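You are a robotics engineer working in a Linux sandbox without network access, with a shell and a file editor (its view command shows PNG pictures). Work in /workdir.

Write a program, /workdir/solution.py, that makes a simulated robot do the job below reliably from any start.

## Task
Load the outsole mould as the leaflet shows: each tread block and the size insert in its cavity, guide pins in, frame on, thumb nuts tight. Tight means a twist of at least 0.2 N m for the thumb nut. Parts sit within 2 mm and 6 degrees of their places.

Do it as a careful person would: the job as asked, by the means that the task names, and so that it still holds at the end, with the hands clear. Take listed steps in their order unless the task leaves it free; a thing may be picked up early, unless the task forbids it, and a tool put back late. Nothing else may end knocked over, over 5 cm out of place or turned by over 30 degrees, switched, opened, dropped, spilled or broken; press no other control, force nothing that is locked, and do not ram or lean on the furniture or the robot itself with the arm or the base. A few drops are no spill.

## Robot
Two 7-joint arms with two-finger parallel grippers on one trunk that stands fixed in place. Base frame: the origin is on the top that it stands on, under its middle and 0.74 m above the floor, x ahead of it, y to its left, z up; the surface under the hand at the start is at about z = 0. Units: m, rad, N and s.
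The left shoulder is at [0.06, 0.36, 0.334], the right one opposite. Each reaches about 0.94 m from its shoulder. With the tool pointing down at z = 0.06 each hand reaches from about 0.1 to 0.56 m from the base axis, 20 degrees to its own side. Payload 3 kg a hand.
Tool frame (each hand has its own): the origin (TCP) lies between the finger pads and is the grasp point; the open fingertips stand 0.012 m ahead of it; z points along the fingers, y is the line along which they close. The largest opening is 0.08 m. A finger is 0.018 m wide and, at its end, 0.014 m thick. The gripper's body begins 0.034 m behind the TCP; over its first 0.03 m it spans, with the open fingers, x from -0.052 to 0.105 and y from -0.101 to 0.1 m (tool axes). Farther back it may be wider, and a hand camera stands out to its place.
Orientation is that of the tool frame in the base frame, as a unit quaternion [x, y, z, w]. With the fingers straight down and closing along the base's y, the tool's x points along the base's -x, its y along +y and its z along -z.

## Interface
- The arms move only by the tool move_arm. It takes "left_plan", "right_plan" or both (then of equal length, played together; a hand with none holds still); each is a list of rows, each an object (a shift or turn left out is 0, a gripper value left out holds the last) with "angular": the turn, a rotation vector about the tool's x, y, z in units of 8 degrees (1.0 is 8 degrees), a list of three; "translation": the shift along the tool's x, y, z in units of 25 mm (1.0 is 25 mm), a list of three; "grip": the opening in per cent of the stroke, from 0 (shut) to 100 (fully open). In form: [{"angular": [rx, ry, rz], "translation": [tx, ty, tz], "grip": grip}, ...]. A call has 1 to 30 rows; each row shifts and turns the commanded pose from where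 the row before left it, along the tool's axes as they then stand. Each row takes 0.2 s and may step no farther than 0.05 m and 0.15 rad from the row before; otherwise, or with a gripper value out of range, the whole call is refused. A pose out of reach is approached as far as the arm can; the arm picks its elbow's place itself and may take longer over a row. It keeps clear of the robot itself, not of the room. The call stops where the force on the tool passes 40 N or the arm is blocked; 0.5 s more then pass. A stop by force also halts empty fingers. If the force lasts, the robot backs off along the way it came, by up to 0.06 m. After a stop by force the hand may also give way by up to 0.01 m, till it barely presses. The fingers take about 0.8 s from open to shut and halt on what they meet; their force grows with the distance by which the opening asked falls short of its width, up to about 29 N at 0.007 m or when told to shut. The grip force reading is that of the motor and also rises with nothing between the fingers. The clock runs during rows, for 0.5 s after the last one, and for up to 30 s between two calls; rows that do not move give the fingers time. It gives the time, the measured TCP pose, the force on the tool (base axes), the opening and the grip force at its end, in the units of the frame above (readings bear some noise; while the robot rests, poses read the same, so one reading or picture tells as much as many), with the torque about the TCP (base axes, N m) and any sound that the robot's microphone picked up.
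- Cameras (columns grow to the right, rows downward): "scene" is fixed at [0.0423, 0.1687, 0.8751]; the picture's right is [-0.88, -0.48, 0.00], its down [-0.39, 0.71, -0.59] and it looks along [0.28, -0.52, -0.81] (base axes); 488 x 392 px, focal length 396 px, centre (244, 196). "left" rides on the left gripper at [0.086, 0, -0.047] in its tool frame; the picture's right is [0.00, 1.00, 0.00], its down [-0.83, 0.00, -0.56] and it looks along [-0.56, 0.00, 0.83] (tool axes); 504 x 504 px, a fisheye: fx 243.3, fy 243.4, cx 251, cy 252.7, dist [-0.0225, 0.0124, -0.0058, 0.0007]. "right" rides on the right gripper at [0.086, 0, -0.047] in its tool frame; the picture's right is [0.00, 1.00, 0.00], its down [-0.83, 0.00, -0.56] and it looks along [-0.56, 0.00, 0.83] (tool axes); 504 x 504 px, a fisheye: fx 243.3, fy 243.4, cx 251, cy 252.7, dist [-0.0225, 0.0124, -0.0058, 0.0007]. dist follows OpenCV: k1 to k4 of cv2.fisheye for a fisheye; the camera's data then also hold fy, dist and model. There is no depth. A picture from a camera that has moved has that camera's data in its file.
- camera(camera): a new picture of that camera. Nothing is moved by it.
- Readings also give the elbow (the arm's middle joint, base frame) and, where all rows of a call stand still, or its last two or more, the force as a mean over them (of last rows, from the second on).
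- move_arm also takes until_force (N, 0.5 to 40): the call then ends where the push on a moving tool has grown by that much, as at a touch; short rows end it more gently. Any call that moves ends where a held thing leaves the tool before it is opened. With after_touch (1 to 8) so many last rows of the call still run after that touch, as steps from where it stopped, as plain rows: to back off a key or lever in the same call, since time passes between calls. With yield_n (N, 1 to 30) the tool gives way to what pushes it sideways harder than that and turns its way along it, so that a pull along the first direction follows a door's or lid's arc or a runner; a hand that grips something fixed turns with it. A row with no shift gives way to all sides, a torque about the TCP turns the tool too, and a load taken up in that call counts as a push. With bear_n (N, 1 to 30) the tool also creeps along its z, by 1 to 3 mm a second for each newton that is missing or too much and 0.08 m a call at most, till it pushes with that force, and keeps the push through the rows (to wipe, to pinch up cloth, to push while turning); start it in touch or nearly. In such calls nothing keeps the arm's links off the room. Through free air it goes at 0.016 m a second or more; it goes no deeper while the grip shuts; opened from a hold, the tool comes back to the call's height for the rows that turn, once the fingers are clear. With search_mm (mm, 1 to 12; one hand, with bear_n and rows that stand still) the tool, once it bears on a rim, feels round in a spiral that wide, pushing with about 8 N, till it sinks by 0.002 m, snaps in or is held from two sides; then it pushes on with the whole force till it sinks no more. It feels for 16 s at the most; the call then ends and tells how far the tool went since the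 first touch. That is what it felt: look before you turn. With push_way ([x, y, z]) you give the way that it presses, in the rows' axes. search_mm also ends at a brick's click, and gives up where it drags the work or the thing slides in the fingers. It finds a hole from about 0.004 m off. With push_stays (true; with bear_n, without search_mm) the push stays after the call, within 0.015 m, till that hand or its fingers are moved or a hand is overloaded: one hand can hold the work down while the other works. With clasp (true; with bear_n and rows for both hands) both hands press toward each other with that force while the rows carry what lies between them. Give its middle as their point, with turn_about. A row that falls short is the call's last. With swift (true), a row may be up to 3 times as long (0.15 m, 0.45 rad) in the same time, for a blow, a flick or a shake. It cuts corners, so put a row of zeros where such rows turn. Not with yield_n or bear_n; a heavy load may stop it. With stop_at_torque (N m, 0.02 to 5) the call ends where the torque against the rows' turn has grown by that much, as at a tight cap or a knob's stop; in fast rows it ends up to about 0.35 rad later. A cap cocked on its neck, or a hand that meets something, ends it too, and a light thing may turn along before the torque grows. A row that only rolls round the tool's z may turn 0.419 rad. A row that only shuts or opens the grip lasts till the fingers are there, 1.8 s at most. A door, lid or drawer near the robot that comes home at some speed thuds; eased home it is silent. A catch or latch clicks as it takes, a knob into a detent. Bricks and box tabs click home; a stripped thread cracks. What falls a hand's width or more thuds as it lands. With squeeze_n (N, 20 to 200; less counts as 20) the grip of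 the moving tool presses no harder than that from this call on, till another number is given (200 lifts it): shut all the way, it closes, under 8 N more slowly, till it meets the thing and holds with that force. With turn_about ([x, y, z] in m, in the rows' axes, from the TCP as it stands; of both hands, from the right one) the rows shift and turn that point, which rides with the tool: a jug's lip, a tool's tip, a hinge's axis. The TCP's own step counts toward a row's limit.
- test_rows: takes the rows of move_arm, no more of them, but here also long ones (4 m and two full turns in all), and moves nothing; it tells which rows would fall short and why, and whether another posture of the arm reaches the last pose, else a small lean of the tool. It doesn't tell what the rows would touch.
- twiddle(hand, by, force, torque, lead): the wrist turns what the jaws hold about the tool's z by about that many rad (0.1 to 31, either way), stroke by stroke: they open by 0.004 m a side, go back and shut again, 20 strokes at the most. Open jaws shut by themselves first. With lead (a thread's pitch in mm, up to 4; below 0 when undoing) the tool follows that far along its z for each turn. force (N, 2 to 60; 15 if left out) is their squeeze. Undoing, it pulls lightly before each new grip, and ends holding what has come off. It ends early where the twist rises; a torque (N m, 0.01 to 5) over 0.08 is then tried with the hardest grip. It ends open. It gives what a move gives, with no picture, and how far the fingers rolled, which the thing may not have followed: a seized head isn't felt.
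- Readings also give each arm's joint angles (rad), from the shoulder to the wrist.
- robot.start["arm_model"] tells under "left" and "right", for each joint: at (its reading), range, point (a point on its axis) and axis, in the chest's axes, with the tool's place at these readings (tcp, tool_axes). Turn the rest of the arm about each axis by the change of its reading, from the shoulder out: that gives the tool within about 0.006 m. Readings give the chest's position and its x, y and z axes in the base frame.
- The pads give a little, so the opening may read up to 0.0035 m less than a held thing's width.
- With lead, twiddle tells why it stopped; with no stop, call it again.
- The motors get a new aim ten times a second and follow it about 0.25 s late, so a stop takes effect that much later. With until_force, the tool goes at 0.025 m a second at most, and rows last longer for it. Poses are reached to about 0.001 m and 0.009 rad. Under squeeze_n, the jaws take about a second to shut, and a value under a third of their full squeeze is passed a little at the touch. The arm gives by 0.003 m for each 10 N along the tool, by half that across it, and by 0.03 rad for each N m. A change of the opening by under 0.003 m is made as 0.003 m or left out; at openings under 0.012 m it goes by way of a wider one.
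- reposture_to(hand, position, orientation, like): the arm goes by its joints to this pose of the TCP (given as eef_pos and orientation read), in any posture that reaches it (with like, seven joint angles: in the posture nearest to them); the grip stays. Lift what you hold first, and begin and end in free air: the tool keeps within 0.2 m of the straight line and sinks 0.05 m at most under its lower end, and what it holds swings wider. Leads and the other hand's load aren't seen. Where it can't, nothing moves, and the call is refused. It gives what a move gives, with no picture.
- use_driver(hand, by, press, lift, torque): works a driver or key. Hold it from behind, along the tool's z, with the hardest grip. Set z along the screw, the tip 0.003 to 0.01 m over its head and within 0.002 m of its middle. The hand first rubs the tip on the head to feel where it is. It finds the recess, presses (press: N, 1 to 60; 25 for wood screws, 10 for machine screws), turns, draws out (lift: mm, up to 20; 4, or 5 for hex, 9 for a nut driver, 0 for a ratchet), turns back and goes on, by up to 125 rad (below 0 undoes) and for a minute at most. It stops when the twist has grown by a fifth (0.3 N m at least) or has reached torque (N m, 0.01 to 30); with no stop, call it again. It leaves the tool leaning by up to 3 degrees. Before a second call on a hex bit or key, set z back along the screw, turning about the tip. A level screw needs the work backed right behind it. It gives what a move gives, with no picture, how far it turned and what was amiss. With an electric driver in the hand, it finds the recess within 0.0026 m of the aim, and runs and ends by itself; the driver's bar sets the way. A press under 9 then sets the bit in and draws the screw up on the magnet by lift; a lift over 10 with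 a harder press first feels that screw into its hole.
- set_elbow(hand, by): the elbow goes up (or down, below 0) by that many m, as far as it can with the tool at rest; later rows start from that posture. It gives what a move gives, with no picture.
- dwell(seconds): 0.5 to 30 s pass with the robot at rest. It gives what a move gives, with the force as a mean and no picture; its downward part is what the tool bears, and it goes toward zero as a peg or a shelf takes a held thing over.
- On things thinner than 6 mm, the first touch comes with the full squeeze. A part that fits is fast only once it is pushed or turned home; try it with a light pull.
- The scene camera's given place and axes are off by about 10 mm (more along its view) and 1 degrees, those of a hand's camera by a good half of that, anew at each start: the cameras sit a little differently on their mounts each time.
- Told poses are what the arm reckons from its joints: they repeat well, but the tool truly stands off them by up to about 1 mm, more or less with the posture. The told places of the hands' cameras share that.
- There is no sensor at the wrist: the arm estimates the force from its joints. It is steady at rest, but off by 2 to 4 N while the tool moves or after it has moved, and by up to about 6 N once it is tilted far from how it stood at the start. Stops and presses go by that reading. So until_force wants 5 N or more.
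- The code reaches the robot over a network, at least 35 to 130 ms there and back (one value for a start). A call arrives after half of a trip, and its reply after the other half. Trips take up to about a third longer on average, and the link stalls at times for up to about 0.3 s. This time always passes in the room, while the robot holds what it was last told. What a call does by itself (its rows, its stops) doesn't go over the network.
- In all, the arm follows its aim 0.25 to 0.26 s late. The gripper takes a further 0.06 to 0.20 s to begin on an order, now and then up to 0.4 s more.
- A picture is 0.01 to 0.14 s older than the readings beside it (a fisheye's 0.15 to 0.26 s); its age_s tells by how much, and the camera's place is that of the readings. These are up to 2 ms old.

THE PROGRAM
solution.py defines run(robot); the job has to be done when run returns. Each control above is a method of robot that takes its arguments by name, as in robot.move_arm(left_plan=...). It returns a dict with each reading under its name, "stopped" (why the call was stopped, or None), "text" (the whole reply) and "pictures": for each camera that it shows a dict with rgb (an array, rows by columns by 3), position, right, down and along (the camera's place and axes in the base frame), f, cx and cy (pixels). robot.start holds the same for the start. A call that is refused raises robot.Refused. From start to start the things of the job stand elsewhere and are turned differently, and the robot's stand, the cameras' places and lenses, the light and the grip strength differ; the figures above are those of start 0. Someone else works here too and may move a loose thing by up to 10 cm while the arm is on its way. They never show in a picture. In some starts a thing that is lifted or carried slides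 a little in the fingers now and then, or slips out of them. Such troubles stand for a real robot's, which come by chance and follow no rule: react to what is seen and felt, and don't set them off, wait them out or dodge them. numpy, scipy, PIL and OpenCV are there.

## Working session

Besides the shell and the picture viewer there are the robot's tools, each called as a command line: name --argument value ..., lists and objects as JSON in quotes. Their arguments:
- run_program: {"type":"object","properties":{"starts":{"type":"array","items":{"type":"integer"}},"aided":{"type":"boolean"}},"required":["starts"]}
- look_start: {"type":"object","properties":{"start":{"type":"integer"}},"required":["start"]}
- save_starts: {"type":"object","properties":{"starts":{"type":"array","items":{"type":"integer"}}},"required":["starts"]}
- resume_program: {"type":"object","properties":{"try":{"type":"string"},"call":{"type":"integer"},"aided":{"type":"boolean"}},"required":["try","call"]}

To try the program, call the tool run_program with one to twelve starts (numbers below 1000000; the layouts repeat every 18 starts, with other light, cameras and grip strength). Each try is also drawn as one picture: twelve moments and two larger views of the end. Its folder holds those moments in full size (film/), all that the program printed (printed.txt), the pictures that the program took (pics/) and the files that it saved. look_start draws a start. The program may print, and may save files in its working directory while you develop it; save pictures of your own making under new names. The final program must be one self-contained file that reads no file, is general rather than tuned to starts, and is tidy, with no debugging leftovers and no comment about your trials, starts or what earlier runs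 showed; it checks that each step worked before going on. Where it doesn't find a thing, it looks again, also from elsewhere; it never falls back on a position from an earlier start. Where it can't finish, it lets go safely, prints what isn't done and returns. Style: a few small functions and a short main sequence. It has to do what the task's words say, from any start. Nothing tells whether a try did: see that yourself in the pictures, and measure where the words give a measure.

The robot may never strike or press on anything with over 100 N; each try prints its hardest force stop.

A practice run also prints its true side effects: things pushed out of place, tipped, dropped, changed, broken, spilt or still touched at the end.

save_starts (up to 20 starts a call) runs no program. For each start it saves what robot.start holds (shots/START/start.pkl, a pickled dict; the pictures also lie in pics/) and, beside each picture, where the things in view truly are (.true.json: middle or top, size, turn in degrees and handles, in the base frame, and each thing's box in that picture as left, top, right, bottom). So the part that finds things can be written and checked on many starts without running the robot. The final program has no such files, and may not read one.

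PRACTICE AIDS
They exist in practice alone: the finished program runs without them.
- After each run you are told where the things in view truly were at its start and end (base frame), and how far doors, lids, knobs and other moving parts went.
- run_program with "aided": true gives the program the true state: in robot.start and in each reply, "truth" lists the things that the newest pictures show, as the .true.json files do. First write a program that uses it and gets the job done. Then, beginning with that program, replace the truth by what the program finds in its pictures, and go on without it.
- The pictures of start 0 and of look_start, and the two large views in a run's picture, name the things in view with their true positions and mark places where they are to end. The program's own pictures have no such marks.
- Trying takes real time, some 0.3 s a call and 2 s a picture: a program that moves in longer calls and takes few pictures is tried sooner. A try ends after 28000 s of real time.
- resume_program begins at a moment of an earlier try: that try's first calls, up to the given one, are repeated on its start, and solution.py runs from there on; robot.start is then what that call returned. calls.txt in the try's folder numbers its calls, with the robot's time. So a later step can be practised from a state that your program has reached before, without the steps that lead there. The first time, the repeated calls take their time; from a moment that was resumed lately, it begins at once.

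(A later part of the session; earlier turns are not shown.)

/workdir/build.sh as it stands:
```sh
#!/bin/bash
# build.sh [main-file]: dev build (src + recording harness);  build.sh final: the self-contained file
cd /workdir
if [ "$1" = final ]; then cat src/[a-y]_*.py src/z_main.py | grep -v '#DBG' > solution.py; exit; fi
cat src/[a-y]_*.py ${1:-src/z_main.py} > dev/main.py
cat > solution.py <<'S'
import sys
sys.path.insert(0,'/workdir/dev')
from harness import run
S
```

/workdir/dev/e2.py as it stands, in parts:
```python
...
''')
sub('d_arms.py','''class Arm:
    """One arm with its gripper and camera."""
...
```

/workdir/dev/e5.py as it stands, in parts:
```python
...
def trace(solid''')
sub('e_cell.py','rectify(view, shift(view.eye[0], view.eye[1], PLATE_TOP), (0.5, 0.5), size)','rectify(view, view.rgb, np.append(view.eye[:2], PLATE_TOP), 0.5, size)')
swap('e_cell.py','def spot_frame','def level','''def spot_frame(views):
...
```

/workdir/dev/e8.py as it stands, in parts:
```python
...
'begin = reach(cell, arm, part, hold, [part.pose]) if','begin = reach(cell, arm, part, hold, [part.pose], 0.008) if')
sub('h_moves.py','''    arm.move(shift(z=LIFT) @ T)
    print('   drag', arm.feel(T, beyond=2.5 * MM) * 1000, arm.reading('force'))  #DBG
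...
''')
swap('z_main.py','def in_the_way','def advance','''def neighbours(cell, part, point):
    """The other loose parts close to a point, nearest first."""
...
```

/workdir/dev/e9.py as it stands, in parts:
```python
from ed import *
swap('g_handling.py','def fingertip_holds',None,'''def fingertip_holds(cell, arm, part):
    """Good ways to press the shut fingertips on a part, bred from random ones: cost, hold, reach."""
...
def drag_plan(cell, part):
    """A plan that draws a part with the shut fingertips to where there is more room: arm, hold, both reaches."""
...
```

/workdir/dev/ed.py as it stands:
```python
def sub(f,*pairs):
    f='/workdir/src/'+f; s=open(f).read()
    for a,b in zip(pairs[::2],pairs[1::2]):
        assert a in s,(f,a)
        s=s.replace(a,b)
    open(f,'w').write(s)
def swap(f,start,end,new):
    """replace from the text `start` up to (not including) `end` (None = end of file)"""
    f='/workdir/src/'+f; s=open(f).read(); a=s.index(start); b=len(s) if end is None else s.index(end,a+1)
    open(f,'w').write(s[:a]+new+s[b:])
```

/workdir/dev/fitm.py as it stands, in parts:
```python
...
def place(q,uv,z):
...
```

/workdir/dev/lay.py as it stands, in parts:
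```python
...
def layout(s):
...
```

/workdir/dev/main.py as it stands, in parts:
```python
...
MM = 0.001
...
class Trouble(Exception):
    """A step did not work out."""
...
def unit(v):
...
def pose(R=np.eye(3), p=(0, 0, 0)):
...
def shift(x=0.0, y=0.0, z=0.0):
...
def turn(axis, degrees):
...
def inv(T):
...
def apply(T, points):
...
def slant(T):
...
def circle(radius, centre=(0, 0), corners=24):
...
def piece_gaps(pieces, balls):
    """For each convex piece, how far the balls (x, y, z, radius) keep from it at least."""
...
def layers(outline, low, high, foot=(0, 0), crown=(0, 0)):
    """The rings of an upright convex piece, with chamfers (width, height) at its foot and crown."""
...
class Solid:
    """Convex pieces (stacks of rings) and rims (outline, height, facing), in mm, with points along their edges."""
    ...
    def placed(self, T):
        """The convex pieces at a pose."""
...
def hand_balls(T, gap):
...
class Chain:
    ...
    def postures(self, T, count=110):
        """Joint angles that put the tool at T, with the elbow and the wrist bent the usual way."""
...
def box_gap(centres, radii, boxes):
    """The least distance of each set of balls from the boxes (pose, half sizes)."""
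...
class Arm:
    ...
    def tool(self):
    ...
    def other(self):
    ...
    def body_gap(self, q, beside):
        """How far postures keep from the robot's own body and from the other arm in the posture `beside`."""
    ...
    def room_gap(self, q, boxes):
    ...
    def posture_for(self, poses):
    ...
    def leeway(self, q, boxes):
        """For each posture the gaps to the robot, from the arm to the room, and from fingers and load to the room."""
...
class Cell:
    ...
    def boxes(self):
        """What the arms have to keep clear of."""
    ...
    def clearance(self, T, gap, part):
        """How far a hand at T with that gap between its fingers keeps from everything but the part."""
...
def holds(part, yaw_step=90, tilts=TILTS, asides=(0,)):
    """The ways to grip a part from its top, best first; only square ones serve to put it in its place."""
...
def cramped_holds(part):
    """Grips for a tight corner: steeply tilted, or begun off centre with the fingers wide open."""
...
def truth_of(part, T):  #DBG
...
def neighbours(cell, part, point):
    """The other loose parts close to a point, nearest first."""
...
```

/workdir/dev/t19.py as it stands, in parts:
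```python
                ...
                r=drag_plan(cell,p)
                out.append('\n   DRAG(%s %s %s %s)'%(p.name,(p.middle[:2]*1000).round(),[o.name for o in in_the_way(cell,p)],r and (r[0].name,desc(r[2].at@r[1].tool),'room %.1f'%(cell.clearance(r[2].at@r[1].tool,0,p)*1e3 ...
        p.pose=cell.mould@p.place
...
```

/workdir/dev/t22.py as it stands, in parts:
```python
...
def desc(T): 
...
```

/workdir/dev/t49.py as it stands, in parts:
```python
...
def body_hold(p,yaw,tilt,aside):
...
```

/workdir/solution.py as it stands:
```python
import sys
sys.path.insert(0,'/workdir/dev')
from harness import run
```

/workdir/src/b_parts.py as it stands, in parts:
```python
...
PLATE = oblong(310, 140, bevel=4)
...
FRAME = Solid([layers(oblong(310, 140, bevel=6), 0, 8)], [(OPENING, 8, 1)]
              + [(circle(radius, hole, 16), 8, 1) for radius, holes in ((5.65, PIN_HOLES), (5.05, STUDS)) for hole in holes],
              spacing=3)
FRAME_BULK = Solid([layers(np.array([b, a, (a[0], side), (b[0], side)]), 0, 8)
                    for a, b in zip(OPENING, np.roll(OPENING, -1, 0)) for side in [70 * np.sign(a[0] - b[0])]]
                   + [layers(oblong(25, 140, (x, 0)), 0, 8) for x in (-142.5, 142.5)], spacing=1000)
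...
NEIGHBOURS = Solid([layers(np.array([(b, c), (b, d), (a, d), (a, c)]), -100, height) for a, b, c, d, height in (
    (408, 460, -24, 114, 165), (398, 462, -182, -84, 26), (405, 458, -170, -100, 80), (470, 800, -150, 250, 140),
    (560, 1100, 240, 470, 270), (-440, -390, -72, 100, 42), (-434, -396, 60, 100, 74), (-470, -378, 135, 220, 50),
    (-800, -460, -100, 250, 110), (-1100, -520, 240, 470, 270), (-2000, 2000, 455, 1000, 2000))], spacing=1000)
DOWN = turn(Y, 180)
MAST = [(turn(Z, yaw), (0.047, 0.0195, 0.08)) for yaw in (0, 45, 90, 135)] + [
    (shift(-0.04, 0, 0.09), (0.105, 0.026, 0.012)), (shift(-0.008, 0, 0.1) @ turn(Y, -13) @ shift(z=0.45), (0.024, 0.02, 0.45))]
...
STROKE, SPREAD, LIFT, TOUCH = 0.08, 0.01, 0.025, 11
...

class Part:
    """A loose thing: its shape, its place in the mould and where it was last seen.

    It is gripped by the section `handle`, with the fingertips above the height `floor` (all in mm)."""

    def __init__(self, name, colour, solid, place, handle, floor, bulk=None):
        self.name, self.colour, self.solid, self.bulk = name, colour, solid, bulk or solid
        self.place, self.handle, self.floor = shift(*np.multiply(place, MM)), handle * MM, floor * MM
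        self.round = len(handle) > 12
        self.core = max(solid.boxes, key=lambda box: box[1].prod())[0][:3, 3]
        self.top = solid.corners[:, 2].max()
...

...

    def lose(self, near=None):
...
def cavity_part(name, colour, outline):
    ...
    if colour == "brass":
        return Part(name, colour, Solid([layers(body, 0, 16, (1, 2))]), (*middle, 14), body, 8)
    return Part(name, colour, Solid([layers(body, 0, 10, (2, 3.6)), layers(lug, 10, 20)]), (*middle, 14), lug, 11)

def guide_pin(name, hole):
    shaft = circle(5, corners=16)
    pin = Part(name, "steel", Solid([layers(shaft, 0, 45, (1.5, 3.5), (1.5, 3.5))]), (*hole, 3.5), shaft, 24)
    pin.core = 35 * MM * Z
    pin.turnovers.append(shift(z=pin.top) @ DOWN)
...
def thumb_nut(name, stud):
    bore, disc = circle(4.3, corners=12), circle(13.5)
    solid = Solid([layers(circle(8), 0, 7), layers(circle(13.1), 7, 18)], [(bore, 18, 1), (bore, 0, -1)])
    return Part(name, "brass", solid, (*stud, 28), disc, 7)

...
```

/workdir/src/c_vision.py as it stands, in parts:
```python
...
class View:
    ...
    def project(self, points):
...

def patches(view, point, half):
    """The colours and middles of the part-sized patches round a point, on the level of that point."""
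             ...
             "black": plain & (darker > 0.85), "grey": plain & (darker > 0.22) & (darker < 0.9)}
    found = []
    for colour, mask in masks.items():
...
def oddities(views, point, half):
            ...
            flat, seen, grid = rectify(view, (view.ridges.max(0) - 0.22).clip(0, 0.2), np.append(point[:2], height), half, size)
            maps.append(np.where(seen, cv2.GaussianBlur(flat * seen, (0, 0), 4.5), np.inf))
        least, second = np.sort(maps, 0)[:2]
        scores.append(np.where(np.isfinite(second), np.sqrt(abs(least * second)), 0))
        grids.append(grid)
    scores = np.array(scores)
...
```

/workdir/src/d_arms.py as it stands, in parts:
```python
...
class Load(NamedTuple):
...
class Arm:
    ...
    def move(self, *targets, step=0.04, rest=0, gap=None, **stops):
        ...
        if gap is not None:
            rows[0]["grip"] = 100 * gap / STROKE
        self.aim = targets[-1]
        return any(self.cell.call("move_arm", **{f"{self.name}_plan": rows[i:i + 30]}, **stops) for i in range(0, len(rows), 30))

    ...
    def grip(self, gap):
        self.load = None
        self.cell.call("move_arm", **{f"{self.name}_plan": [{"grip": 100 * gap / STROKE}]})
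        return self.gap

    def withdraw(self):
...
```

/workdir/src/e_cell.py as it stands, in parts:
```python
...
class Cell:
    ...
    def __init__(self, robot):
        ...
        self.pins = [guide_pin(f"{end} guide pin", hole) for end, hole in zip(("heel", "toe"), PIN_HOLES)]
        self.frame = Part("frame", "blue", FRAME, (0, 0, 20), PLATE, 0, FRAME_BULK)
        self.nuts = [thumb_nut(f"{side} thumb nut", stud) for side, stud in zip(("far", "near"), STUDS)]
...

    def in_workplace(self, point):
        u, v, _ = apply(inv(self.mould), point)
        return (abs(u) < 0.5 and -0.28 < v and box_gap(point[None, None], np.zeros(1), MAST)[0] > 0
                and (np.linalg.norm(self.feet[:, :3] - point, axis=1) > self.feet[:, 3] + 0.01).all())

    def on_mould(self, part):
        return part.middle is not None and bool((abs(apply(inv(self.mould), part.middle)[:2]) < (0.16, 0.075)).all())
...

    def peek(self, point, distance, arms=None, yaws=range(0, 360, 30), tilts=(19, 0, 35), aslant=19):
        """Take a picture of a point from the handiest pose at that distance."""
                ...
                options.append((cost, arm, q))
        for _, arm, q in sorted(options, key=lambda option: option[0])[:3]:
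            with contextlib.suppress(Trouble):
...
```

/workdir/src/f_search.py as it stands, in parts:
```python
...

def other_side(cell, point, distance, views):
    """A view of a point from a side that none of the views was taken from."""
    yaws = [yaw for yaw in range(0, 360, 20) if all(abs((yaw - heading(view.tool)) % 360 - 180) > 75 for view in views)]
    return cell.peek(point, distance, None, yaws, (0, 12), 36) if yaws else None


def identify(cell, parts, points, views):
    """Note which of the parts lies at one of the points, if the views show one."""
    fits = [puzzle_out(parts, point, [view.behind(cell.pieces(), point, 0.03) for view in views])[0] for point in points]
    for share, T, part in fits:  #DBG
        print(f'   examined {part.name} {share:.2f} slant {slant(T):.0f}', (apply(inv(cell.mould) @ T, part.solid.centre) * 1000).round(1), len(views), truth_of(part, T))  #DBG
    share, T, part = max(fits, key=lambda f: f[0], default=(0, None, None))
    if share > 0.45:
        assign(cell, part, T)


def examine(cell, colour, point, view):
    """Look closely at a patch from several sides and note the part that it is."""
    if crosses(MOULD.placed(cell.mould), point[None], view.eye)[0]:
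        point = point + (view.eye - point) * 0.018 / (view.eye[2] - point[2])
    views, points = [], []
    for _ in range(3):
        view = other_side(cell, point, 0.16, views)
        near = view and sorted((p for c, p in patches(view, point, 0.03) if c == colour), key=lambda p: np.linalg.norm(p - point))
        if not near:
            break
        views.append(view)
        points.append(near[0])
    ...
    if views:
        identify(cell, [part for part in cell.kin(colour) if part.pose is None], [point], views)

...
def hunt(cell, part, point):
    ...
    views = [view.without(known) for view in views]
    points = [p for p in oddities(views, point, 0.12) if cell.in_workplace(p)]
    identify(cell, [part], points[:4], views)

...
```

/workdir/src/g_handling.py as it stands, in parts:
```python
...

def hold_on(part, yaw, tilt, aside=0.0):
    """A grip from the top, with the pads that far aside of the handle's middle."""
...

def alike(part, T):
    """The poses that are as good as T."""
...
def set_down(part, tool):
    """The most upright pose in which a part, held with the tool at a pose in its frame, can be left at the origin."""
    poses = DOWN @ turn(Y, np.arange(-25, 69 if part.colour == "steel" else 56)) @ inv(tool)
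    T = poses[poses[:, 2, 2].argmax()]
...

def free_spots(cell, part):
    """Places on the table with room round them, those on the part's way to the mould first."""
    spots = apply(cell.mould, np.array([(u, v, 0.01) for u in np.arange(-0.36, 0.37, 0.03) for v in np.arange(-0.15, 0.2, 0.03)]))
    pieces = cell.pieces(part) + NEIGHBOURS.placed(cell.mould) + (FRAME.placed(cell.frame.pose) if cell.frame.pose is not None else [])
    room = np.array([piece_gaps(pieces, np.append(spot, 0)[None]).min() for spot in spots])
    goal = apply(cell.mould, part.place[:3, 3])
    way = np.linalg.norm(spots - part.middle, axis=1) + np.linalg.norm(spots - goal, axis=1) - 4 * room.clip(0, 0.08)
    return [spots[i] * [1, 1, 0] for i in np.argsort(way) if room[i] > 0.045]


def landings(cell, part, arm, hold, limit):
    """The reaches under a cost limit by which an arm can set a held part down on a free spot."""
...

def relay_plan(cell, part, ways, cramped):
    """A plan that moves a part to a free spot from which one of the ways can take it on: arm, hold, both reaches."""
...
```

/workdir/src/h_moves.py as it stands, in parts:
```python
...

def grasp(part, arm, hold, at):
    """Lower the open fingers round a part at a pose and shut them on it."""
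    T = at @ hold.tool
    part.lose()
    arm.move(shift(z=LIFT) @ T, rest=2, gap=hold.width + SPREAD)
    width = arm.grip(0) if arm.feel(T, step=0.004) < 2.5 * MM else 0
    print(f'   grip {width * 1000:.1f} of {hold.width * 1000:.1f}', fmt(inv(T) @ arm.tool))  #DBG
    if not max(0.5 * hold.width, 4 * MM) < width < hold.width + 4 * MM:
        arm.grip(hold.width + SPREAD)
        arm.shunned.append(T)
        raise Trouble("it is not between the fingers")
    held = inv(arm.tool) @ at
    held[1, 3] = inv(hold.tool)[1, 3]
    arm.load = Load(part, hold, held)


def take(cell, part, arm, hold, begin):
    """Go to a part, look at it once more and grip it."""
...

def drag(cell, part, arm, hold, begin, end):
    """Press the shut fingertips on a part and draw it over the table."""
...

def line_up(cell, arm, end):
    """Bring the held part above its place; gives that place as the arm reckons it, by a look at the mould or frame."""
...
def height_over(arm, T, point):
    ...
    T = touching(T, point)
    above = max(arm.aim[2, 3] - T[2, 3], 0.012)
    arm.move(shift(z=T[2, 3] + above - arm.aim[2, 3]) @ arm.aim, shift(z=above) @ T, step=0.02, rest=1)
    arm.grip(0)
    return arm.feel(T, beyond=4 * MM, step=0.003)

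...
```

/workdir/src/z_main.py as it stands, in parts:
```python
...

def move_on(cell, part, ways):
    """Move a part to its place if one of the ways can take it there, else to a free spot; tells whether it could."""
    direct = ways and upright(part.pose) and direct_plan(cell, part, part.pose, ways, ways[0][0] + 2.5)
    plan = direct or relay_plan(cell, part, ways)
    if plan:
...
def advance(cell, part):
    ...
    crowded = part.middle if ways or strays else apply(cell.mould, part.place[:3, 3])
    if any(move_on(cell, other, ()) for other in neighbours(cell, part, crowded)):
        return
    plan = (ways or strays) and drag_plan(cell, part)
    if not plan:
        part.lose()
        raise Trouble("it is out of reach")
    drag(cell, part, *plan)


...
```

```bash
cd /workdir && sed -i 's/(405, 458, -170, -100, 80)/(408, 452, -166, -103, 78)/' src/b_parts.py && ./build.sh && cd dev && cat > t53.py <<'E'
exec(open('t49.py').read().split("for s,n in")[0])
cell=layout(4); p=cell.fillings[1]
for o in neighbours(cell,p,p.middle): o.pose=None
arm=cell.arms[1]
for yaw,tilt,aside in itertools.product(range(0,360,5),range(-34,50,4),(-.014,-.007,0,.007,.014)):
    h=body_hold(p,yaw,tilt,aside)
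    if h is None or h.width>.069: continue
    for by in np.linspace(-.5,.5,3)*(.069-h.width):
        T=p.pose@h.tool@shift(y=by); w=h.width+2*abs(by)+SPREAD
        room=cell.clearance(T,w,p)
        if room<.0005 or not np.isfinite(arm.posture_for([T])[0]): continue
        side=np.cross(T[:3,1],Z); side*=np.sign(side@(T[:3,3]-arm.chain.foot)); r=[]
        for lift in (.025,.012,.004):
            near=shift(z=lift)@T
            r.append([round(float(arm.posture_for(x)[0]),1) for x in ([near,T],[near@shift(z=-.05),near,T],[shift(*.045*side+.02*Z)@near,near,T])])
        print(yaw,tilt,aside,round(by*1e3),desc(T),'room %.1f'%(room*1e3),r)
E
OMP_NUM_THREADS=1 python t53.py
```

```text
135 -26 -0.014 -15 lean to -12 by 25, side 0 room 2.3 [[inf, inf, inf], [inf, inf, inf], [2.3, inf, inf]]
140 -26 -0.007 0 lean to -7 by 25, side 0 room 1.1 [[inf, inf, inf], [inf, inf, inf], [inf, inf, inf]]
235 26 -0.014 22 lean to -92 by 25, side 0 room 2.3 [[inf, inf, inf], [inf, inf, inf], [2.2, inf, inf]]
235 30 -0.014 22 lean to -92 by 29, side 0 room 1.8 [[3.0, inf, inf], [2.6, inf, inf], [2.4, inf, inf]]
240 22 0 17 lean to -87 by 21, side 0 room 2.2 [[inf, inf, inf], [inf, inf, inf], [2.6, inf, inf]]
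240 26 0 17 lean to -87 by 25, side 0 room 1.5 [[2.9, inf, inf], [2.7, inf, inf], [2.6, inf, inf]]
320 26 0.007 0 lean to -7 by 25, side 0 room 1.1 [[inf, inf, inf], [inf, inf, inf], [inf, inf, inf]]
320 30 0.007 12 lean to -7 by 29, side 0 room 1.7 [[inf, inf, inf], [2.7, inf, inf], [2.6, inf, inf]]
320 34 0 0 lean to -7 by 33, side 0 room 0.9 [[3.1, inf, inf], [inf, inf, inf], [inf, inf, inf]]
```

```bash
cd /workdir/dev && cat > t54.py <<'E'
exec(open('t49.py').read().split("for s,n in")[0])
np.set_printoptions(precision=2,suppress=True,linewidth=200)
cell=layout(4); p=cell.fillings[1]
for o in neighbours(cell,p,p.middle): o.pose=None
arm=cell.arms[1]; ch=arm.chain; print(ch.low,ch.high)
ch.least[4]=ch.low[4]; ch.most[4]=ch.high[4]; ch.least[2]=ch.low[2]; ch.most[2]=ch.high[2]
R=[]
for h in holds(p,10,(-20,-10,0,10,20,30))+cramped_holds(p):
    T=p.pose@h.tool
    room=cell.clearance(T,h.width+SPREAD,p)
    if room<.0005: continue
    q=ch.postures(T,330)
    if not len(q): continue
    g=arm.body_gap(q,arm.other.rest); r=arm.room_gap(q,cell.boxes()); q=q[(g>0)&(r>0.003)]
    if len(q): 
        b=hand_balls(T,h.width+SPREAD)
        i=abs(q[:,4]).argmin(); R.append((abs(q[i,4]),desc(T),round(h.width*1e3),round(box_gap(b[None,:,:3],b[:,3],cell.boxes()[1:])[0]*1e3),q[i]))
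for r in sorted(R,key=lambda r:r[0])[:40:2]: print(*r[1:])
E
OMP_NUM_THREADS=1 python t54.py
```

```text
[-2.86 -1.73 -2.86  0.1  -2.86 -0.58 -3.65] [2.86 1.73 2.86 3.04 2.86 3.12 2.08]
```

```bash
cd /workdir/dev && python - <<'E'
s=open('t54.py').read()
s=s.replace("R=[]","R=[]; ch.least[5]=ch.low[5]; side=ch.side").replace("    q=ch.postures(T,330)\n","    q=ch.postures(T,330); ch.side=-side; q=np.vstack([q,ch.postures(T,330)]); ch.side=side\n")
open('t54.py','w').write(s)
E
OMP_NUM_THREADS=1 python t54.py
```

```text
[-2.86 -1.73 -2.86  0.1  -2.86 -0.58 -3.65] [2.86 1.73 2.86 3.04 2.86 3.12 2.08]
lean to -97 by 11, side 0 69 10 [ 1.15 -0.69 -1.97  2.97  1.63 -0.47 -0.78]
lean to -97 by 11, side 0 69 6 [ 1.14 -0.68 -1.98  2.95  1.66 -0.47 -0.83]
lean to -67 by 11, side 0 17 5 [ 1.23 -0.65 -2.05  2.98  1.67 -0.5   1.83]
lean to -77 by 10, side 0 17 3 [ 1.45 -0.41 -2.19  3.    1.73 -0.24  2.01]
lean to -97 by 4, side 0 69 8 [-0.05  0.24 -0.41  3.01  1.94  0.17 -0.71]
lean to -77 by 4, side 0 43 8 [-0.26  0.24 -0.23  3.01  2.01  0.12  1.99]
lean to -87 by 4, side 0 69 4 [-1.62  0.28  0.23  2.97 -2.04  0.06 -0.97]
lean to -77 by 4, side 0 43 13 [-0.28  0.24 -0.2   3.01  2.06  0.11  1.96]
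lean to -77 by 4, side 0 17 3 [-0.38  0.24 -0.17  3.    2.06  0.1   1.87]
lean to -67 by 4, side 0 43 4 [-0.41  0.25 -0.2   3.    2.06  0.1   1.64]
lean to -67 by 4, side 0 17 9 [-0.37  0.24 -0.16  3.    2.1   0.09  1.68]
lean to -77 by 4, side 0 43 14 [-0.33  0.24 -0.14  3.    2.11  0.1   1.9 ]
lean to -67 by 11, side 0 43 4 [ 2.43 -0.41  2.47  2.89 -2.13 -0.25 -1.21]
lean to 92 by 4, side 0 69 13 [-1.58  0.24  0.35  2.96 -2.42  0.15 -0.45]
lean to 102 by 4, side 0 69 5 [-1.51  0.24  0.31  2.95 -2.5   0.14 -0.5 ]
lean to 102 by 4, side 0 43 16 [-1.51  0.24  0.27  2.95 -2.58  0.13 -0.46]
lean to 92 by 11, side 0 69 18 [-1.13  0.17  0.11  2.99 -2.61  0.24 -0.03]
```

```bash
cd /workdir && grep -n "handle\|\.floor\|\.round" src/*.py | grep -v "round(" | cut -c1-170; python - <<'E'
import sys; sys.path.insert(0,'dev')
from ed import *
swap('b_parts.py','class Part:','        self.core =','''class Part:
    """A loose thing: its shape, its place in the mould and where it was last seen.

    To be put in its place it is gripped with the fingertips above the height `floor` (in mm, like the place)."""

    def __init__(self, name, colour, solid, place, floor, bulk=None, round=False):
        self.name, self.colour, self.solid, self.bulk, self.round = name, colour, solid, bulk or solid, round
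        self.place, self.floor = shift(*np.multiply(place, MM)), floor * MM
''')
sub('b_parts.py','(*middle, 14), body, 8)','(*middle, 14), 8)','(*middle, 14), lug, 11)','(*middle, 14), 11.5)',
'''    shaft = circle(5, corners=16)
    pin = Part(name, "steel", Solid([layers(shaft, 0, 45, (1.5, 3.5), (1.5, 3.5))]), (*hole, 3.5), shaft, 24)
''','''    solid = Solid([layers(circle(5, corners=16), 0, 45, (1.5, 3.5), (1.5, 3.5))])
    pin = Part(name, "steel", solid, (*hole, 3.5), 24, round=True)
''','    bore, disc = circle(4.3, corners=12), circle(13.5)\n','    bore = circle(4.3, corners=12)\n','(*stud, 28), disc, 7)','(*stud, 28), 7.5, round=True)',
'(408, 460, -24, 114, 165)','(408, 460, -12, 102, 163), (418, 450, -23, 113, 163)')
sub('e_cell.py','(0, 0, 20), PLATE, 0, FRAME_BULK)','(0, 0, 20), 0, FRAME_BULK)')
swap('g_handling.py','def hold_on','def alike','''def hold_on(part, floor, yaw, tilt, aside=0.0):
    """A grip from the top, with the fingertips above a floor and that far aside of the part's middle, or None."""
    points = np.vstack([part.solid.corners, part.solid.points])
    x, y, _ = (points[points[:, 2] > floor] @ turn(Z, yaw)[:3, :3]).T
    along = (x.min() + x.max()) / 2 + aside
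    y = y[abs(x - along) < 9 * MM]
    if abs(aside) > np.ptp(x) / 2 - 2 * MM or np.ptp(y) > STROKE - SPREAD:
        return None
    dip = 5 * MM * np.cos(np.radians(tilt)) + 9 * MM * np.sin(np.radians(abs(tilt)))
    T = turn(Z, yaw) @ hand_pose((along, (y.min() + y.max()) / 2, floor + dip), 0, tilt) @ shift(z=-7 * MM)
    return Hold(T, np.ptp(y), 0.3 * (np.ptp(y) > np.ptp(x) + MM) + 0.6 * (yaw % 90 > 0) + abs(tilt) / 25 + abs(aside) / 0.012)


def holds(part, yaw_step=90):
    """The ways to grip a part from its top, best first; only square ones serve to put it in its place."""
    ways = itertools.product(range(0, 360, 360 if part.round else yaw_step), TILTS)
    return sorted((hold_on(part, part.floor, *way) for way in ways), key=lambda hold: hold.cost)


def cramped_holds(part):
    """Grips for a tight corner: by the part's edge, or begun off centre with the fingers wide open."""
    ways = itertools.product((part.floor, 3 * MM), range(0, 360, 360 if part.round else 8), range(-28, 53, 8),
                             np.array([0, 6, -6, 11, -11, 16, -16]) * MM)
    return [Hold(hold.tool @ shift(y=by), hold.width + 2 * abs(by), hold.cost + abs(by) / 0.02, hold)
            for hold in filter(None, (hold_on(part, *way) for way in ways))
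            for by in np.array([0, -0.5, 0.5]) * (STROKE - SPREAD - hold.width)]


''')
sub('g_handling.py','np.arange(-25, 69','np.arange(-28, 69')
swap('g_handling.py','def free_spots','def landings','''def free_spots(cell, part):
    """Places on the table with room round them, away from where the part lies but on its way to the mould."""
    spots = apply(cell.mould, np.array([(u, v, 0.01) for u in np.arange(-0.36, 0.37, 0.03) for v in np.arange(-0.15, 0.2, 0.03)]))
    pieces = cell.pieces() + NEIGHBOURS.placed(cell.mould) + (FRAME.placed(cell.frame.pose) if cell.frame.pose is not None else [])
    room = np.array([piece_gaps(pieces, np.append(spot, 0)[None]).min() for spot in spots])
    goal = apply(cell.mould, part.place[:3, 3])
    way = np.linalg.norm(spots - part.middle, axis=1) + np.linalg.norm(spots - goal, axis=1) - 4 * room.clip(0, 0.08)
    return [spots[i] * [1, 1, 0] for i in np.argsort(way) if room[i] > 0.045]


''')
swap('h_moves.py','def grasp','def take','''def grasp(part, arm, hold, at):
    """Lower the open fingers round a part at a pose and shut them on it."""
    T, final = at @ hold.tool, hold.outcome or hold
    part.lose()
    arm.move(shift(z=LIFT) @ T, rest=2, gap=hold.width + SPREAD)
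    width = arm.grip(0) if arm.feel(T, step=0.004) < 2.5 * MM else 0
    print(f'   grip {width * 1000:.1f} of {final.width * 1000:.1f}', fmt(inv(T) @ arm.tool))  #DBG
    if not max(0.5 * final.width, 4 * MM) < width < final.width + 4 * MM:
        arm.grip(hold.width + SPREAD)
        arm.shunned.append(T)
        raise Trouble("it is not between the fingers")
    held = inv(arm.tool) @ T @ inv(final.tool)
    held[1, 3] = inv(final.tool)[1, 3]
    arm.load = Load(part, final, held)


''')
swap('h_moves.py','def drag','def line_up','')
sub('h_moves.py','''    above = max(arm.aim[2, 3] - T[2, 3], 0.012)
''','''    above = max(arm.aim[2, 3] - T[2, 3], 0.009)
''','return arm.feel(T, beyond=4 * MM, step=0.003)','return arm.feel(T, beyond=3 * MM, step=0.0015)')
sub('d_arms.py','''        self.load = None
        self.cell.call("move_arm", **{f"{self.name}_plan": [{"grip": 100 * gap / STROKE}]})
        return self.gap
''','''        """Open or shut the fingers, anew if a jolt halts them; gives their gap."""
        self.load, plan = None, {f"{self.name}_plan": [{"grip": 100 * gap / STROKE}]}
        try:
            self.cell.call("move_arm", **plan)
        except Trouble:
            self.cell.call("move_arm", **plan)
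        return self.gap
''','''        self.aim = targets[-1]
''','''        self.aim = targets[-1]
''','rows[0]["grip"] = 100 * gap / STROKE','rows[0]["grip"] = 100 * min(gap / STROKE, 1)','[{"grip": 100 * gap / STROKE}]}\n        try','[{"grip": 100 * min(gap / STROKE, 1)}]}\n        try')
sub('z_main.py','def move_on(cell, part, ways):','def move_on(cell, part, ways, cramped=False):',
'direct = ways and upright(part.pose) and direct_plan','direct = ways and upright(part.pose) and not cramped and direct_plan',
'relay_plan(cell, part, ways)','relay_plan(cell, part, ways, cramped)',
'''    if any(move_on(cell, other, ()) for other in neighbours(cell, part, crowded)):
        return
    plan = (ways or strays) and drag_plan(cell, part)
    if not plan:
        part.lose()
        raise Trouble("it is out of reach")
    drag(cell, part, *plan)
''','''    movers = [part] * bool(ways or strays) + neighbours(cell, part, crowded)
    if not any(move_on(cell, other, (), cramped) for other in movers for cramped in (False, True)):
        part.lose()
        raise Trouble("it is out of reach")
''')
E
sed -n '/def advance/,/def let_go/p' src/z_main.py
```

```text
src/b_parts.py:60:    It is gripped by the section `handle`, with the fingertips above the height `floor` (all in mm)."""
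src/b_parts.py:62:    def __init__(self, name, colour, solid, place, handle, floor, bulk=None):
src/b_parts.py:64:        self.place, self.handle, self.floor = shift(*np.multiply(place, MM)), handle * MM, floor * MM
src/b_parts.py:65:        self.round = len(handle) > 12
src/c_vision.py:206:                      for part in parts for yaw in range(0, 360, 360 if part.round else 12)], [view], (3, 3, 0.7, 0.5, 0.5, 6))
src/c_vision.py:215:                      for part in parts for lean in leans for yaw in range(0, 360, 360 if part.round else 20)],
src/f_search.py:42:        if share > 0.7 and not part.round and part not in noted:
src/g_handling.py:34:    """A grip from the top, with the pads that far aside of the handle's middle."""
src/g_handling.py:35:    section = part.handle @ turn(Z, yaw)[:2, :2]
src/g_handling.py:38:    T = turn(Z, yaw) @ hand_pose((*middle + (aside, 0), part.floor + dip), 0, tilt) @ shift(z=-7 * MM)
src/g_handling.py:44:    ways = itertools.product(range(0, 360, 360 if part.round else yaw_step), tilts, asides)
src/g_handling.py:57:    return [T @ turn(Z, yaw) for yaw in range(0, 360, 20 if part.round and upright(T) else 360)]
src/h_moves.py:12:    if upright(at) and not part.round:
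src/h_moves.py:20:    if share > (0.6 if upright(at) and not part.round else 0.45):
def advance(cell, part):
    """Make one move toward loading a part; loose parts that lie on the mould or in the way go first."""
    strays = [other for other in cell.parts if other not in (part, cell.frame) and not other.done and cell.on_mould(other)]
    part = strays[0] if strays else part
    if not strays and part in cell.fillings + cell.pins:
        fell_home(cell, part)
    find(cell, part)
    if part is cell.frame:
        return load_frame(cell)
    if part.done or strays and not cell.on_mould(part):
        return
    ways = () if strays else finishes(cell, part)
    if (ways or strays) and move_on(cell, part, ways):
        return
    crowded = part.middle if ways or strays else apply(cell.mould, part.place[:3, 3])
    movers = [part] * bool(ways or strays) + neighbours(cell, part, crowded)
    if not any(move_on(cell, other, (), cramped) for other in movers for cramped in (False, True)):
        part.lose()
        raise Trouble("it is out of reach")


def let_go(cell, arm):
```

```bash
cd /workdir && python - <<'E'
import sys; sys.path.insert(0,'dev')
from ed import *
sub('b_parts.py','(*stud, 28), 7.5, round=True)','(*stud, 28), 7, round=True)')
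swap('e_cell.py','    def in_workplace','    def on_mould','''    def in_workplace(self, point):
        u, v, _ = apply(inv(self.mould), point)
        return (abs(u) < 0.5 and -0.28 < v and box_gap(point[None, None], np.zeros(1), self.boxes()[1:] + MAST)[0] > 0
                and (np.linalg.norm(self.feet[:, :3] - point, axis=1) > self.feet[:, 3] + 0.01).all())

''')
swap('e_cell.py','    def peek','        for _, arm, q in sorted','''    def peek(self, point, distance, arms=None, yaws=range(0, 360, 30), tilts=(19, 0, 35), aslants=(19,), unlike=()):
        """Take a picture of a point from the handiest pose at that distance, from another side than some views.

        The line of sight is aslant of the fingers; the first of the tilts and of the aslants is preferred."""
        options = []
        for arm, yaw, tilt, aslant in itertools.product(arms or self.arms, yaws, tilts, aslants):
            T = turn(Z, yaw) @ turn(Y, tilt) @ DOWN
            sight = apply(T @ turn(Y, -aslant), Z)
            T[:3, 3] = point - apply(T, arm.lens[:3, 3]) - distance * sight
            likeness = max([sight @ unit(point - view.eye) for view in unlike] + [0.6])
            cost, q = arm.posture_for([T]) if likeness < 0.9 else (np.inf, None)
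            if np.isfinite(cost) and arm.leeway(q, self.boxes())[0, 2] > 0.02:
                cost += 0.1 * abs(q - arm.joints).sum() + (arm is not self.active) + 8 * likeness
                options.append((cost + 0.01 * abs(tilt - tilts[0]) + 0.02 * abs(aslant - aslants[0]), arm, q))
''')
swap('f_search.py','def other_side','def examine','''def other_side(cell, point, distance, views):
    """A slanting view of a point from a side that none of the views was taken from."""
    return cell.peek(point, distance, tilts=(0, 14, 28, 42, -20), aslants=(36, 52, 12), unlike=views)


def plausible(cell, part, T, views):
    """Whether a part at a pose would rest on something, lie inside nothing and have the colour that the views show."""
    points, middle, pieces = apply(T, part.solid.points), apply(T, part.core), cell.pieces(part)
    balls, inner = np.pad(points, ((0, 0), (0, 1))), middle + 0.5 * (points - middle)
    tints = np.concatenate([hues(view.sample(view.rgb, view.project(inner)[None]))[part.colour][0, view.shows(inner)]
                            for view in views])
    return (min(piece_gaps(pieces, balls).min(), points[:, 2].min()) < 4 * MM and tints.sum() > 0.4 * len(tints)
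            and piece_gaps(pieces, balls[points[:, 2] > points[:, 2].mean()]).min() > -2 * MM)


def identify(cell, parts, points, views, least):
    """Note which of the parts lies at the first of the points where the views show one with that share of its edges."""
    for point in points:
        near = [view.behind(cell.pieces(), point, 0.03) for view in views]
        for share, T, part in puzzle_out(parts, point, near):
            print(f'   examined {part.name} {share:.2f} slant {slant(T):.0f}', (apply(inv(cell.mould) @ T, part.solid.centre) * 1000).round(1), len(views), plausible(cell, part, T, near), truth_of(part, T))  #DBG
            if share > least and plausible(cell, part, T, near):
                return assign(cell, part, T)
            if share <= least: break  #DBG


''')
sub('f_search.py','if part.pose is None], [point], views)','if part.pose is None], [point], views, 0.4)',
'oddities(views, point, 0.12)','oddities(views, point, 0.15)','identify(cell, [part], points[:4], views)','identify(cell, [part], points[:4], views, 0.5)')
swap('c_vision.py','def patches','    found = []','''def hues(rgb):
    """For each of the parts' colours, which pixels may have it."""
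    red, green, blue = np.moveaxis(np.log(rgb.clip(0) + 12), -1, 0)
    warm, yellow = red - green, green - blue
    plain = (abs(warm) < 0.2) & (abs(yellow) < 0.25)
    return {"brass": (yellow > 0.42) & (abs(warm - 0.17) < 0.22), "orange": (yellow > 0.35) & (warm > 0.45),
            "black": plain, "grey": plain, "steel": plain}


def patches(view, point, half):
    """The colours and middles of the part-sized patches round a point, on the level of that point."""
    size = 1.5 * MM
    flat, seen, grid = rectify(view, view.rgb, point, half + 0.04, size)
    flat = cv2.medianBlur(flat.clip(0), 5)
    darker = cv2.morphologyEx(np.log(flat[..., 0] + 12), cv2.MORPH_BLACKHAT, np.ones((35, 35)))
    masks = hues(flat)
    plain = masks.pop("steel")
    masks.update(black=plain & (darker > 0.85), grey=plain & (darker > 0.22) & (darker < 0.9))
''')
sub('c_vision.py','''        least, second = np.sort(maps, 0)[:2]
        scores.append(np.where(np.isfinite(second), np.sqrt(abs(least * second)), 0))
''','''        least, second = np.nan_to_num(np.sort(maps, 0)[:2])
        scores.append(np.sqrt(abs(least * second)))
''','(0, 0), 4.5), np.inf))','(0, 0), 4.5), np.nan))')
E
./build.sh; cd dev; cat t18.py | head -30; sed -i 's/in_the_way/neighbours/' t19.py; cat t19.py
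```

```text
from sv import *
import time,sys,fake,io,contextlib
for s in map(int,sys.argv[1:]):
    vs,M=survey_data(s); tr=[t for t in truths(s) if any(k in t['name'] for k in('tread','insert','nut'))]
    cell=Cell(fake.Fake(s)); cell.mould=M; it=iter(vs); cell.peek=lambda *a:next(it)
    t0=time.time(); main.survey(cell); t1=time.time()
    with contextlib.redirect_stdout(io.StringIO()) as o: pz=notice(cell,vs)
    shares=sorted(float(l.split('[')[0].split()[-1]) for l in o.getvalue().splitlines())
    bad=[]
    for p in cell.fillings:
        if p.pose is None: bad.append(p.name+' missing'); continue
        t=min(tr,key=lambda t:np.linalg.norm(p.middle-t['centre']))
        if np.linalg.norm(p.middle-t['centre'])>.004 or abs((heading(p.pose)-t['yaw']+180)%360-180)>3: bad.append((p.name,round(np.linalg.norm(p.middle-t['centre'])*1000),round(heading(p.pose)-t['yaw'])))
    print(s,'bad',bad,'shares',shares[:3],'puzzles',[(c[:2],*(apply(inv(M),p)[:2]*1000).round().astype(int).tolist()) for c,p,v in pz if not explained(cell,c,p,v)],round(t1-t0),round(time.time()-t1))
from lay import *
from t22 import desc
import sys,time
def hd(h): return round(slant(h.tool@DOWN))
for s in map(int,sys.argv[1:]):
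    cell=layout(s); t0=time.time(); out=[]
    for n in cell.nuts:
        if n.pose is not None and n.middle[2]>.02: n.pose=None
    for p in cell.fillings+cell.pins:
        if p.pose is None: out.append('?'); continue
        W=finishes(cell,p)
        if not W: out.append('NOPLACE'); continue
        r=direct_plan(cell,p,p.pose,W,W[0][0]+2.5)
        if r: out.append('%s%.1f+%.1f%s'%(r[0].name[0],r[2].cost,r[3].cost,'t%d'%hd(r[1]) if hd(r[1]) else ''))
        else:
            t1=time.time(); r=relay_plan(cell,p,W)
            if r: out.append('[%s%.1f t%d %.0fs]'%(r[0].name[0],r[2].cost,hd(r[1]),time.time()-t1))
            else:
                r=drag_plan(cell,p)
                out.append('\n   DRAG(%s %s %s %s)'%(p.name,(p.middle[:2]*1000).round(),[o.name for o in neighbours(cell,p)],r and (r[0].name,desc(r[2].at@r[1].tool),'room %.1f'%(cell.clearance(r[2].at@r[1].tool,0,p)*1e3),round(r[2].cost,1),((r[3].at-r[2].at)[:2,3]*1e3).round(),round(time.time()-t1))))
        p.pose=cell.mould@p.place
    print(s,truth.Y0[s],' '.join(out),round(time.time()-t0),flush=True)
```

```bash
cd /workdir/dev && python - <<'E'
s=open('t19.py').read()
s=s.replace("relay_plan(cell,p,W)","relay_plan(cell,p,W,False)")
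a=s.index("                r=drag_plan"); b=s.index("        p.pose=cell.mould@p.place")
s=s[:a]+"""                r=relay_plan(cell,p,(),False) or relay_plan(cell,p,(),True)
                out.append('\\n   CRAMPED(%s %s %s)'%(p.name,(p.middle[:2]*1000).round(),r and (r[0].name,desc(r[2].at@r[1].tool),'z %.0f w %.0f/%.0f'%(r[1].tool[2,3]*1e3,r[1].width*1e3,(r[1].outcome or r[1]).width*1e3),round(r[1].cost,1),round(r[2].cost,1),round(time.time()-t1))))
"""+s[b:]
open('t19.py','w').write(s)
E
export OMP_NUM_THREADS=1; (python t19.py 3 4 6 15 0 1 2 5 7 > /tmp/a.txt 2>&1 &  python t19.py 8 9 10 11 12 13 14 16 17 > /tmp/b.txt 2>&1; python t18.py 0 1 2 4 5 6 8 11 12 14 16 17 >/tmp/c.txt 2>&1; wait); cat /tmp/a.txt /tmp/b.txt | cut -c1-260; tail -13 /tmp/c.txt | cut -c1-220
```

```text
3 -0.05 r0.5+1.0 
   CRAMPED(far heel block [ 622. -305.] ('right', 'lean to -100 by 19, side 0', 'z 26 w 70/17', np.float64(3.0), np.float64(1.4), 9)) r0.7+0.6 r0.3+0.4 l0.6+0.6t22 l0.5+0.4 l0.5+0.4 r0.3+1.1 r0.5+0.5t15 [l1.1 t12 1s] l0.6+0.6t12 [l0.6 t22 1s] r0.4+0.3 l0.5+0.4
4 -0.15 l0.5+0.6 
   CRAMPED(far heel block [ 147. -493.] ()) r0.4+0.8 r0.4+1.0 l0.8+0.7t12 l1.1+0.4 l1.0+0.4 l1.2+1.2t12 l1.1+0.6t22 [r1.1 t0 2s] [r1.0 t48 1s] r0.4+1.1t38 r0.4+0.4 r0.4+0.9t48 22
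6 -0.05 r0.7+1.0 
   CRAMPED(far heel block [  31. -240.] ()) r1.2+0.7t12 
   CRAMPED(near heel block [620. 214.] ('left', 'lean to 70 by 4, side 0', 'z 24 w 70/14', np.float64(2.1), np.float64(1.6), 7)) l0.6+0.6t12 [l0.7 t48 1s] r0.5+0.7t12 r0.3+1.1 [l0.7 t22 1s] l0.7+0.5t12 l0.5+0.7 l0.6+0.4 r0.4+0.3 l0.5+0.4t12 26
15 -0.2 l1.4+0.6 l0.7+0.3t12 l0.5+0.4t12 l0.3+0.7 r0.8+1.9 [r1.0 t0 1s] [l0.7 t38 1s] l0.4+1.0 r0.4+0.8t48 
   CRAMPED(far front block [ 129. -460.] ('right', 'lean to -14 by 51, side 0', 'z 17 w 32/32', np.float64(4.0), np.float64(1.1), 11)) 
   CRAMPED(near front block [ 133. -533.] ('right', 'lean to -78 by 19, side 0', 'z 17 w 70/34', np.float64(2.3), np.float64(2.0), 15)) r0.8+1.4t28 r0.4+0.5 r0.4+1.0t48 38
0 -0.35 l0.4+0.8t22 r0.4+1.4t22 l0.6+1.0 l0.4+0.7t12 r0.5+1.0t48 l0.4+0.8t22 l0.3+1.1t22 l0.8+2.2t22 [r0.8 t0 1s] r0.7+0.6t48 r0.5+0.8t48 r0.8+1.3t28 l0.4+0.4 r0.4+1.2t28 7
1 -0.35 [l0.9 t0 1s] [r0.9 t28 3s] l0.6+0.8 l0.3+0.7t12 [r0.4 t0 3s] l0.6+0.7t28 l0.6+1.1t22 l0.4+1.0t38 r0.4+1.3t38 r0.5+1.4t28 r0.4+1.5t38 r0.5+1.3t28 l0.4+0.4 r0.4+1.2t28 15
2 -0.35 [l1.0 t22 0s] r0.6+1.0t28 l0.6+0.8 l0.4+0.7t15 r0.4+1.7t28 [r0.7 t0 1s] l0.6+1.1t22 r0.6+1.2t38 r0.9+1.3t38 r0.8+0.6t48 [r0.5 t0 0s] r0.4+1.7t15 l0.4+0.4 r0.3+1.2t28 6
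5 -0.05 r0.4+0.6t12 [l0.6 t22 1s] r1.0+0.7t22 r0.3+0.4 l0.4+0.6t12 r0.9+0.7 [r1.3 t12 1s] r0.4+1.0 l0.8+0.7 [l1.1 t48 0s] l0.5+0.7 [r1.3 t0 1s] r0.4+0.3 l0.6+0.4t12 11
7 -0.05 [r0.8 t28 1s] l0.5+0.7 r0.8+0.7t22 r0.6+0.7 l0.5+0.6t22 r0.6+0.5t22 r0.4+0.8 r0.3+1.1 l1.0+0.4 [l0.9 t12 1s] l0.5+0.7 r0.4+1.1t15 r0.4+0.3 l0.5+0.4t12 14
8 -0.05 r0.6+1.0 l0.4+0.7 r0.9+0.7t22 r0.9+0.5t15 r0.7+0.8 l0.4+0.4 r0.5+0.9 r0.4+1.1 l0.5+0.6t12 l0.5+0.5t12 r0.8+1.8 l0.9+0.6t12 r0.4+0.3 l0.5+0.4t12 12
9 -0.05 r0.7+0.7t12 l0.7+0.7 ? r0.6+0.4 [l0.9 t22 1s] l0.7+0.4 r0.3+0.9 l0.4+0.5 ? ? l0.4+0.4 [r0.8 t12 1s] r0.4+0.3 l0.5+0.4t12 11
10 -0.25 l0.8+0.7 [r0.9 t48 2s] l0.9+0.4t12 l0.7+0.4 [r0.5 t48 2s] l0.6+0.4t15 r0.6+1.3t38 l0.3+0.7t15 [r0.5 t12 2s] [r0.8 t15 4s] [r0.7 t0 1s] r0.5+1.5t28 l0.4+0.3 r0.4+1.0t48 19
11 -0.35 l0.5+1.3t12 r0.5+1.0t28 [l0.8 t12 1s] l0.7+0.7t15 r0.7+0.9t48 [l0.9 t22 0s] r0.4+1.1t28 l0.4+1.0t38 r0.8+1.3t38 r0.5+1.8t38 [r0.6 t0 1s] r0.4+1.3t28 l0.4+0.4 r0.4+1.2t28 8
12 -0.3 l0.8+0.7t12 [r0.7 t28 3s] l0.8+0.7t22 l0.6+0.6t12 [r1.2 t0 3s] l0.9+1.4 l0.3+0.8t15 l0.5+1.5t12 r0.5+1.4t38 r1.5+1.3t48 [r0.9 t0 1s] [r0.8 t0 0s] l0.4+0.3 r0.4+0.7t48 12
13 -0.05 r0.4+1.0 ? r0.4+0.5 r0.3+0.4 r0.4+0.7 ? r0.6+0.7t12 ? l0.5+0.4t12 l0.5+0.4 l0.5+0.7 l0.3+0.4 r0.4+0.3 l0.5+0.4t12 7
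14 -0.35 l0.8+1.3t12 r0.6+1.2t28 l0.3+0.9 l0.3+0.7t12 [r0.7 t12 3s] l0.4+1.6t15 l0.5+1.1t22 l1.1+1.0t38 r0.6+1.3t38 [r0.4 t0 1s] r0.6+0.8t48 r0.4+1.3t28 l0.4+0.4 r0.4+1.2t28 9
16 -0.05 l0.6+0.6 [l0.9 t22 1s] [r1.4 t22 1s] r0.7+0.4 l0.4+0.6t12 r0.4+0.7 r0.4+0.9 r0.3+1.1 l1.0+0.4 l1.1+0.7t15 l0.7+1.2t22 l0.7+0.4 r0.4+0.3 l0.5+0.4t12 14
17 -0.35 l0.7+0.7t28 r0.7+0.7t38 l0.8+0.8 [r0.5 t0 0s] [r1.1 t38 1s] l0.6+0.7t28 [l0.7 t0 0s] l0.3+1.0t38 [r1.0 t0 0s] r0.5+1.5t28 r0.3+1.5t38 r0.6+1.3t28 l0.4+0.4 r0.4+1.2t28 8
                    ~~~~~~~~~~~^^^^^^
  File "/workdir/dev/main.py", line 1200, in survey
    clear_up(cell, notice(cell, views), cell.fillings + cell.nuts)
    ~~~~~~~~^^^^^^^^^^^^^^^^^^^^^^^^^^^^^^^^^^^^^^^^^^^^^^^^^^^^^^
  File "/workdir/dev/main.py", line 1146, in clear_up
    examine(cell, colour, point, view)
    ~~~~~~~^^^^^^^^^^^^^^^^^^^^^^^^^^^
  File "/workdir/dev/main.py", line 1132, in examine
    view = other_side(cell, point, 0.16, views)
  File "/workdir/dev/main.py", line 1102, in other_side
    return cell.peek(point, distance, tilts=(0, 14, 28, 42, -20), aslants=(36, 52, 12), unlike=views)
           ~~~~~~~~~^^^^^^^^^^^^^^^^^^^^^^^^^^^^^^^^^^^^^^^^^^^^^^^^^^^^^^^^^^^^^^^^^^^^^^^^^^^^^^^^^
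TypeError: <lambda>() got an unexpected keyword argument 'tilts'
```

```bash
cd /workdir/dev && OMP_NUM_THREADS=1 python t46.py
```

```text
3 far heel block [ 622. -305.] 0 14 9 ['near ball block']
     4.4 right lean to -100 by 19, side 0 w 70 of 17 room 2.9 1.4
     4.5 right lean to -116 by 19, side 0 w 70 of 27 room 2.1 1.1
     4.7 right lean to -108 by 11, side 0 w 70 of 23 room 1.7 1.1
4 far heel block [ 147. -493.] 0 0 5 ['near front block']
6 far heel block [  31. -240.] 0 0 9 []
6 near heel block [620. 214.] 0 34 5 []
     3.8 left lean to 70 by 4, side 0 w 70 of 14 room 2.8 1.6
     4.0 left lean to 109 by 19, side 0 w 70 of 17 room 5.7 0.9
     4.0 left lean to 101 by 19, side 0 w 70 of 17 room 5.6 0.9
15 far front block [ 129. -460.] 0 7 9 ['near front block']
     5.2 right lean to -14 by 51, side 0 w 32 of 32 room 1.9 1.1
     5.4 right lean to -22 by 43, side 0 w 34 of 34 room 2.7 1.7
     5.6 right lean to -14 by 43, side 0 w 32 of 32 room 1.7 1.9
15 near front block [ 133. -533.] 0 23 15 []
     4.3 right lean to -78 by 19, side 0 w 70 of 34 room 2.1 2.0
     4.5 right lean to -78 by 19, side 0 w 70 of 17 room 10.6 1.5
     4.7 right lean to -70 by 19, side 0 w 70 of 17 room 6.6 1.7
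11 size insert [642. -89.] 0 22 9 []
     4.9 right lean to 130 by 51, side 0 w 36 of 36 room 4.6 1.0
     4.9 right lean to 130 by 51, side 0 w 38 of 38 room 2.2 1.4
     4.9 right lean to 130 by 51, side 0 w 38 of 38 room 2.2 1.4
```

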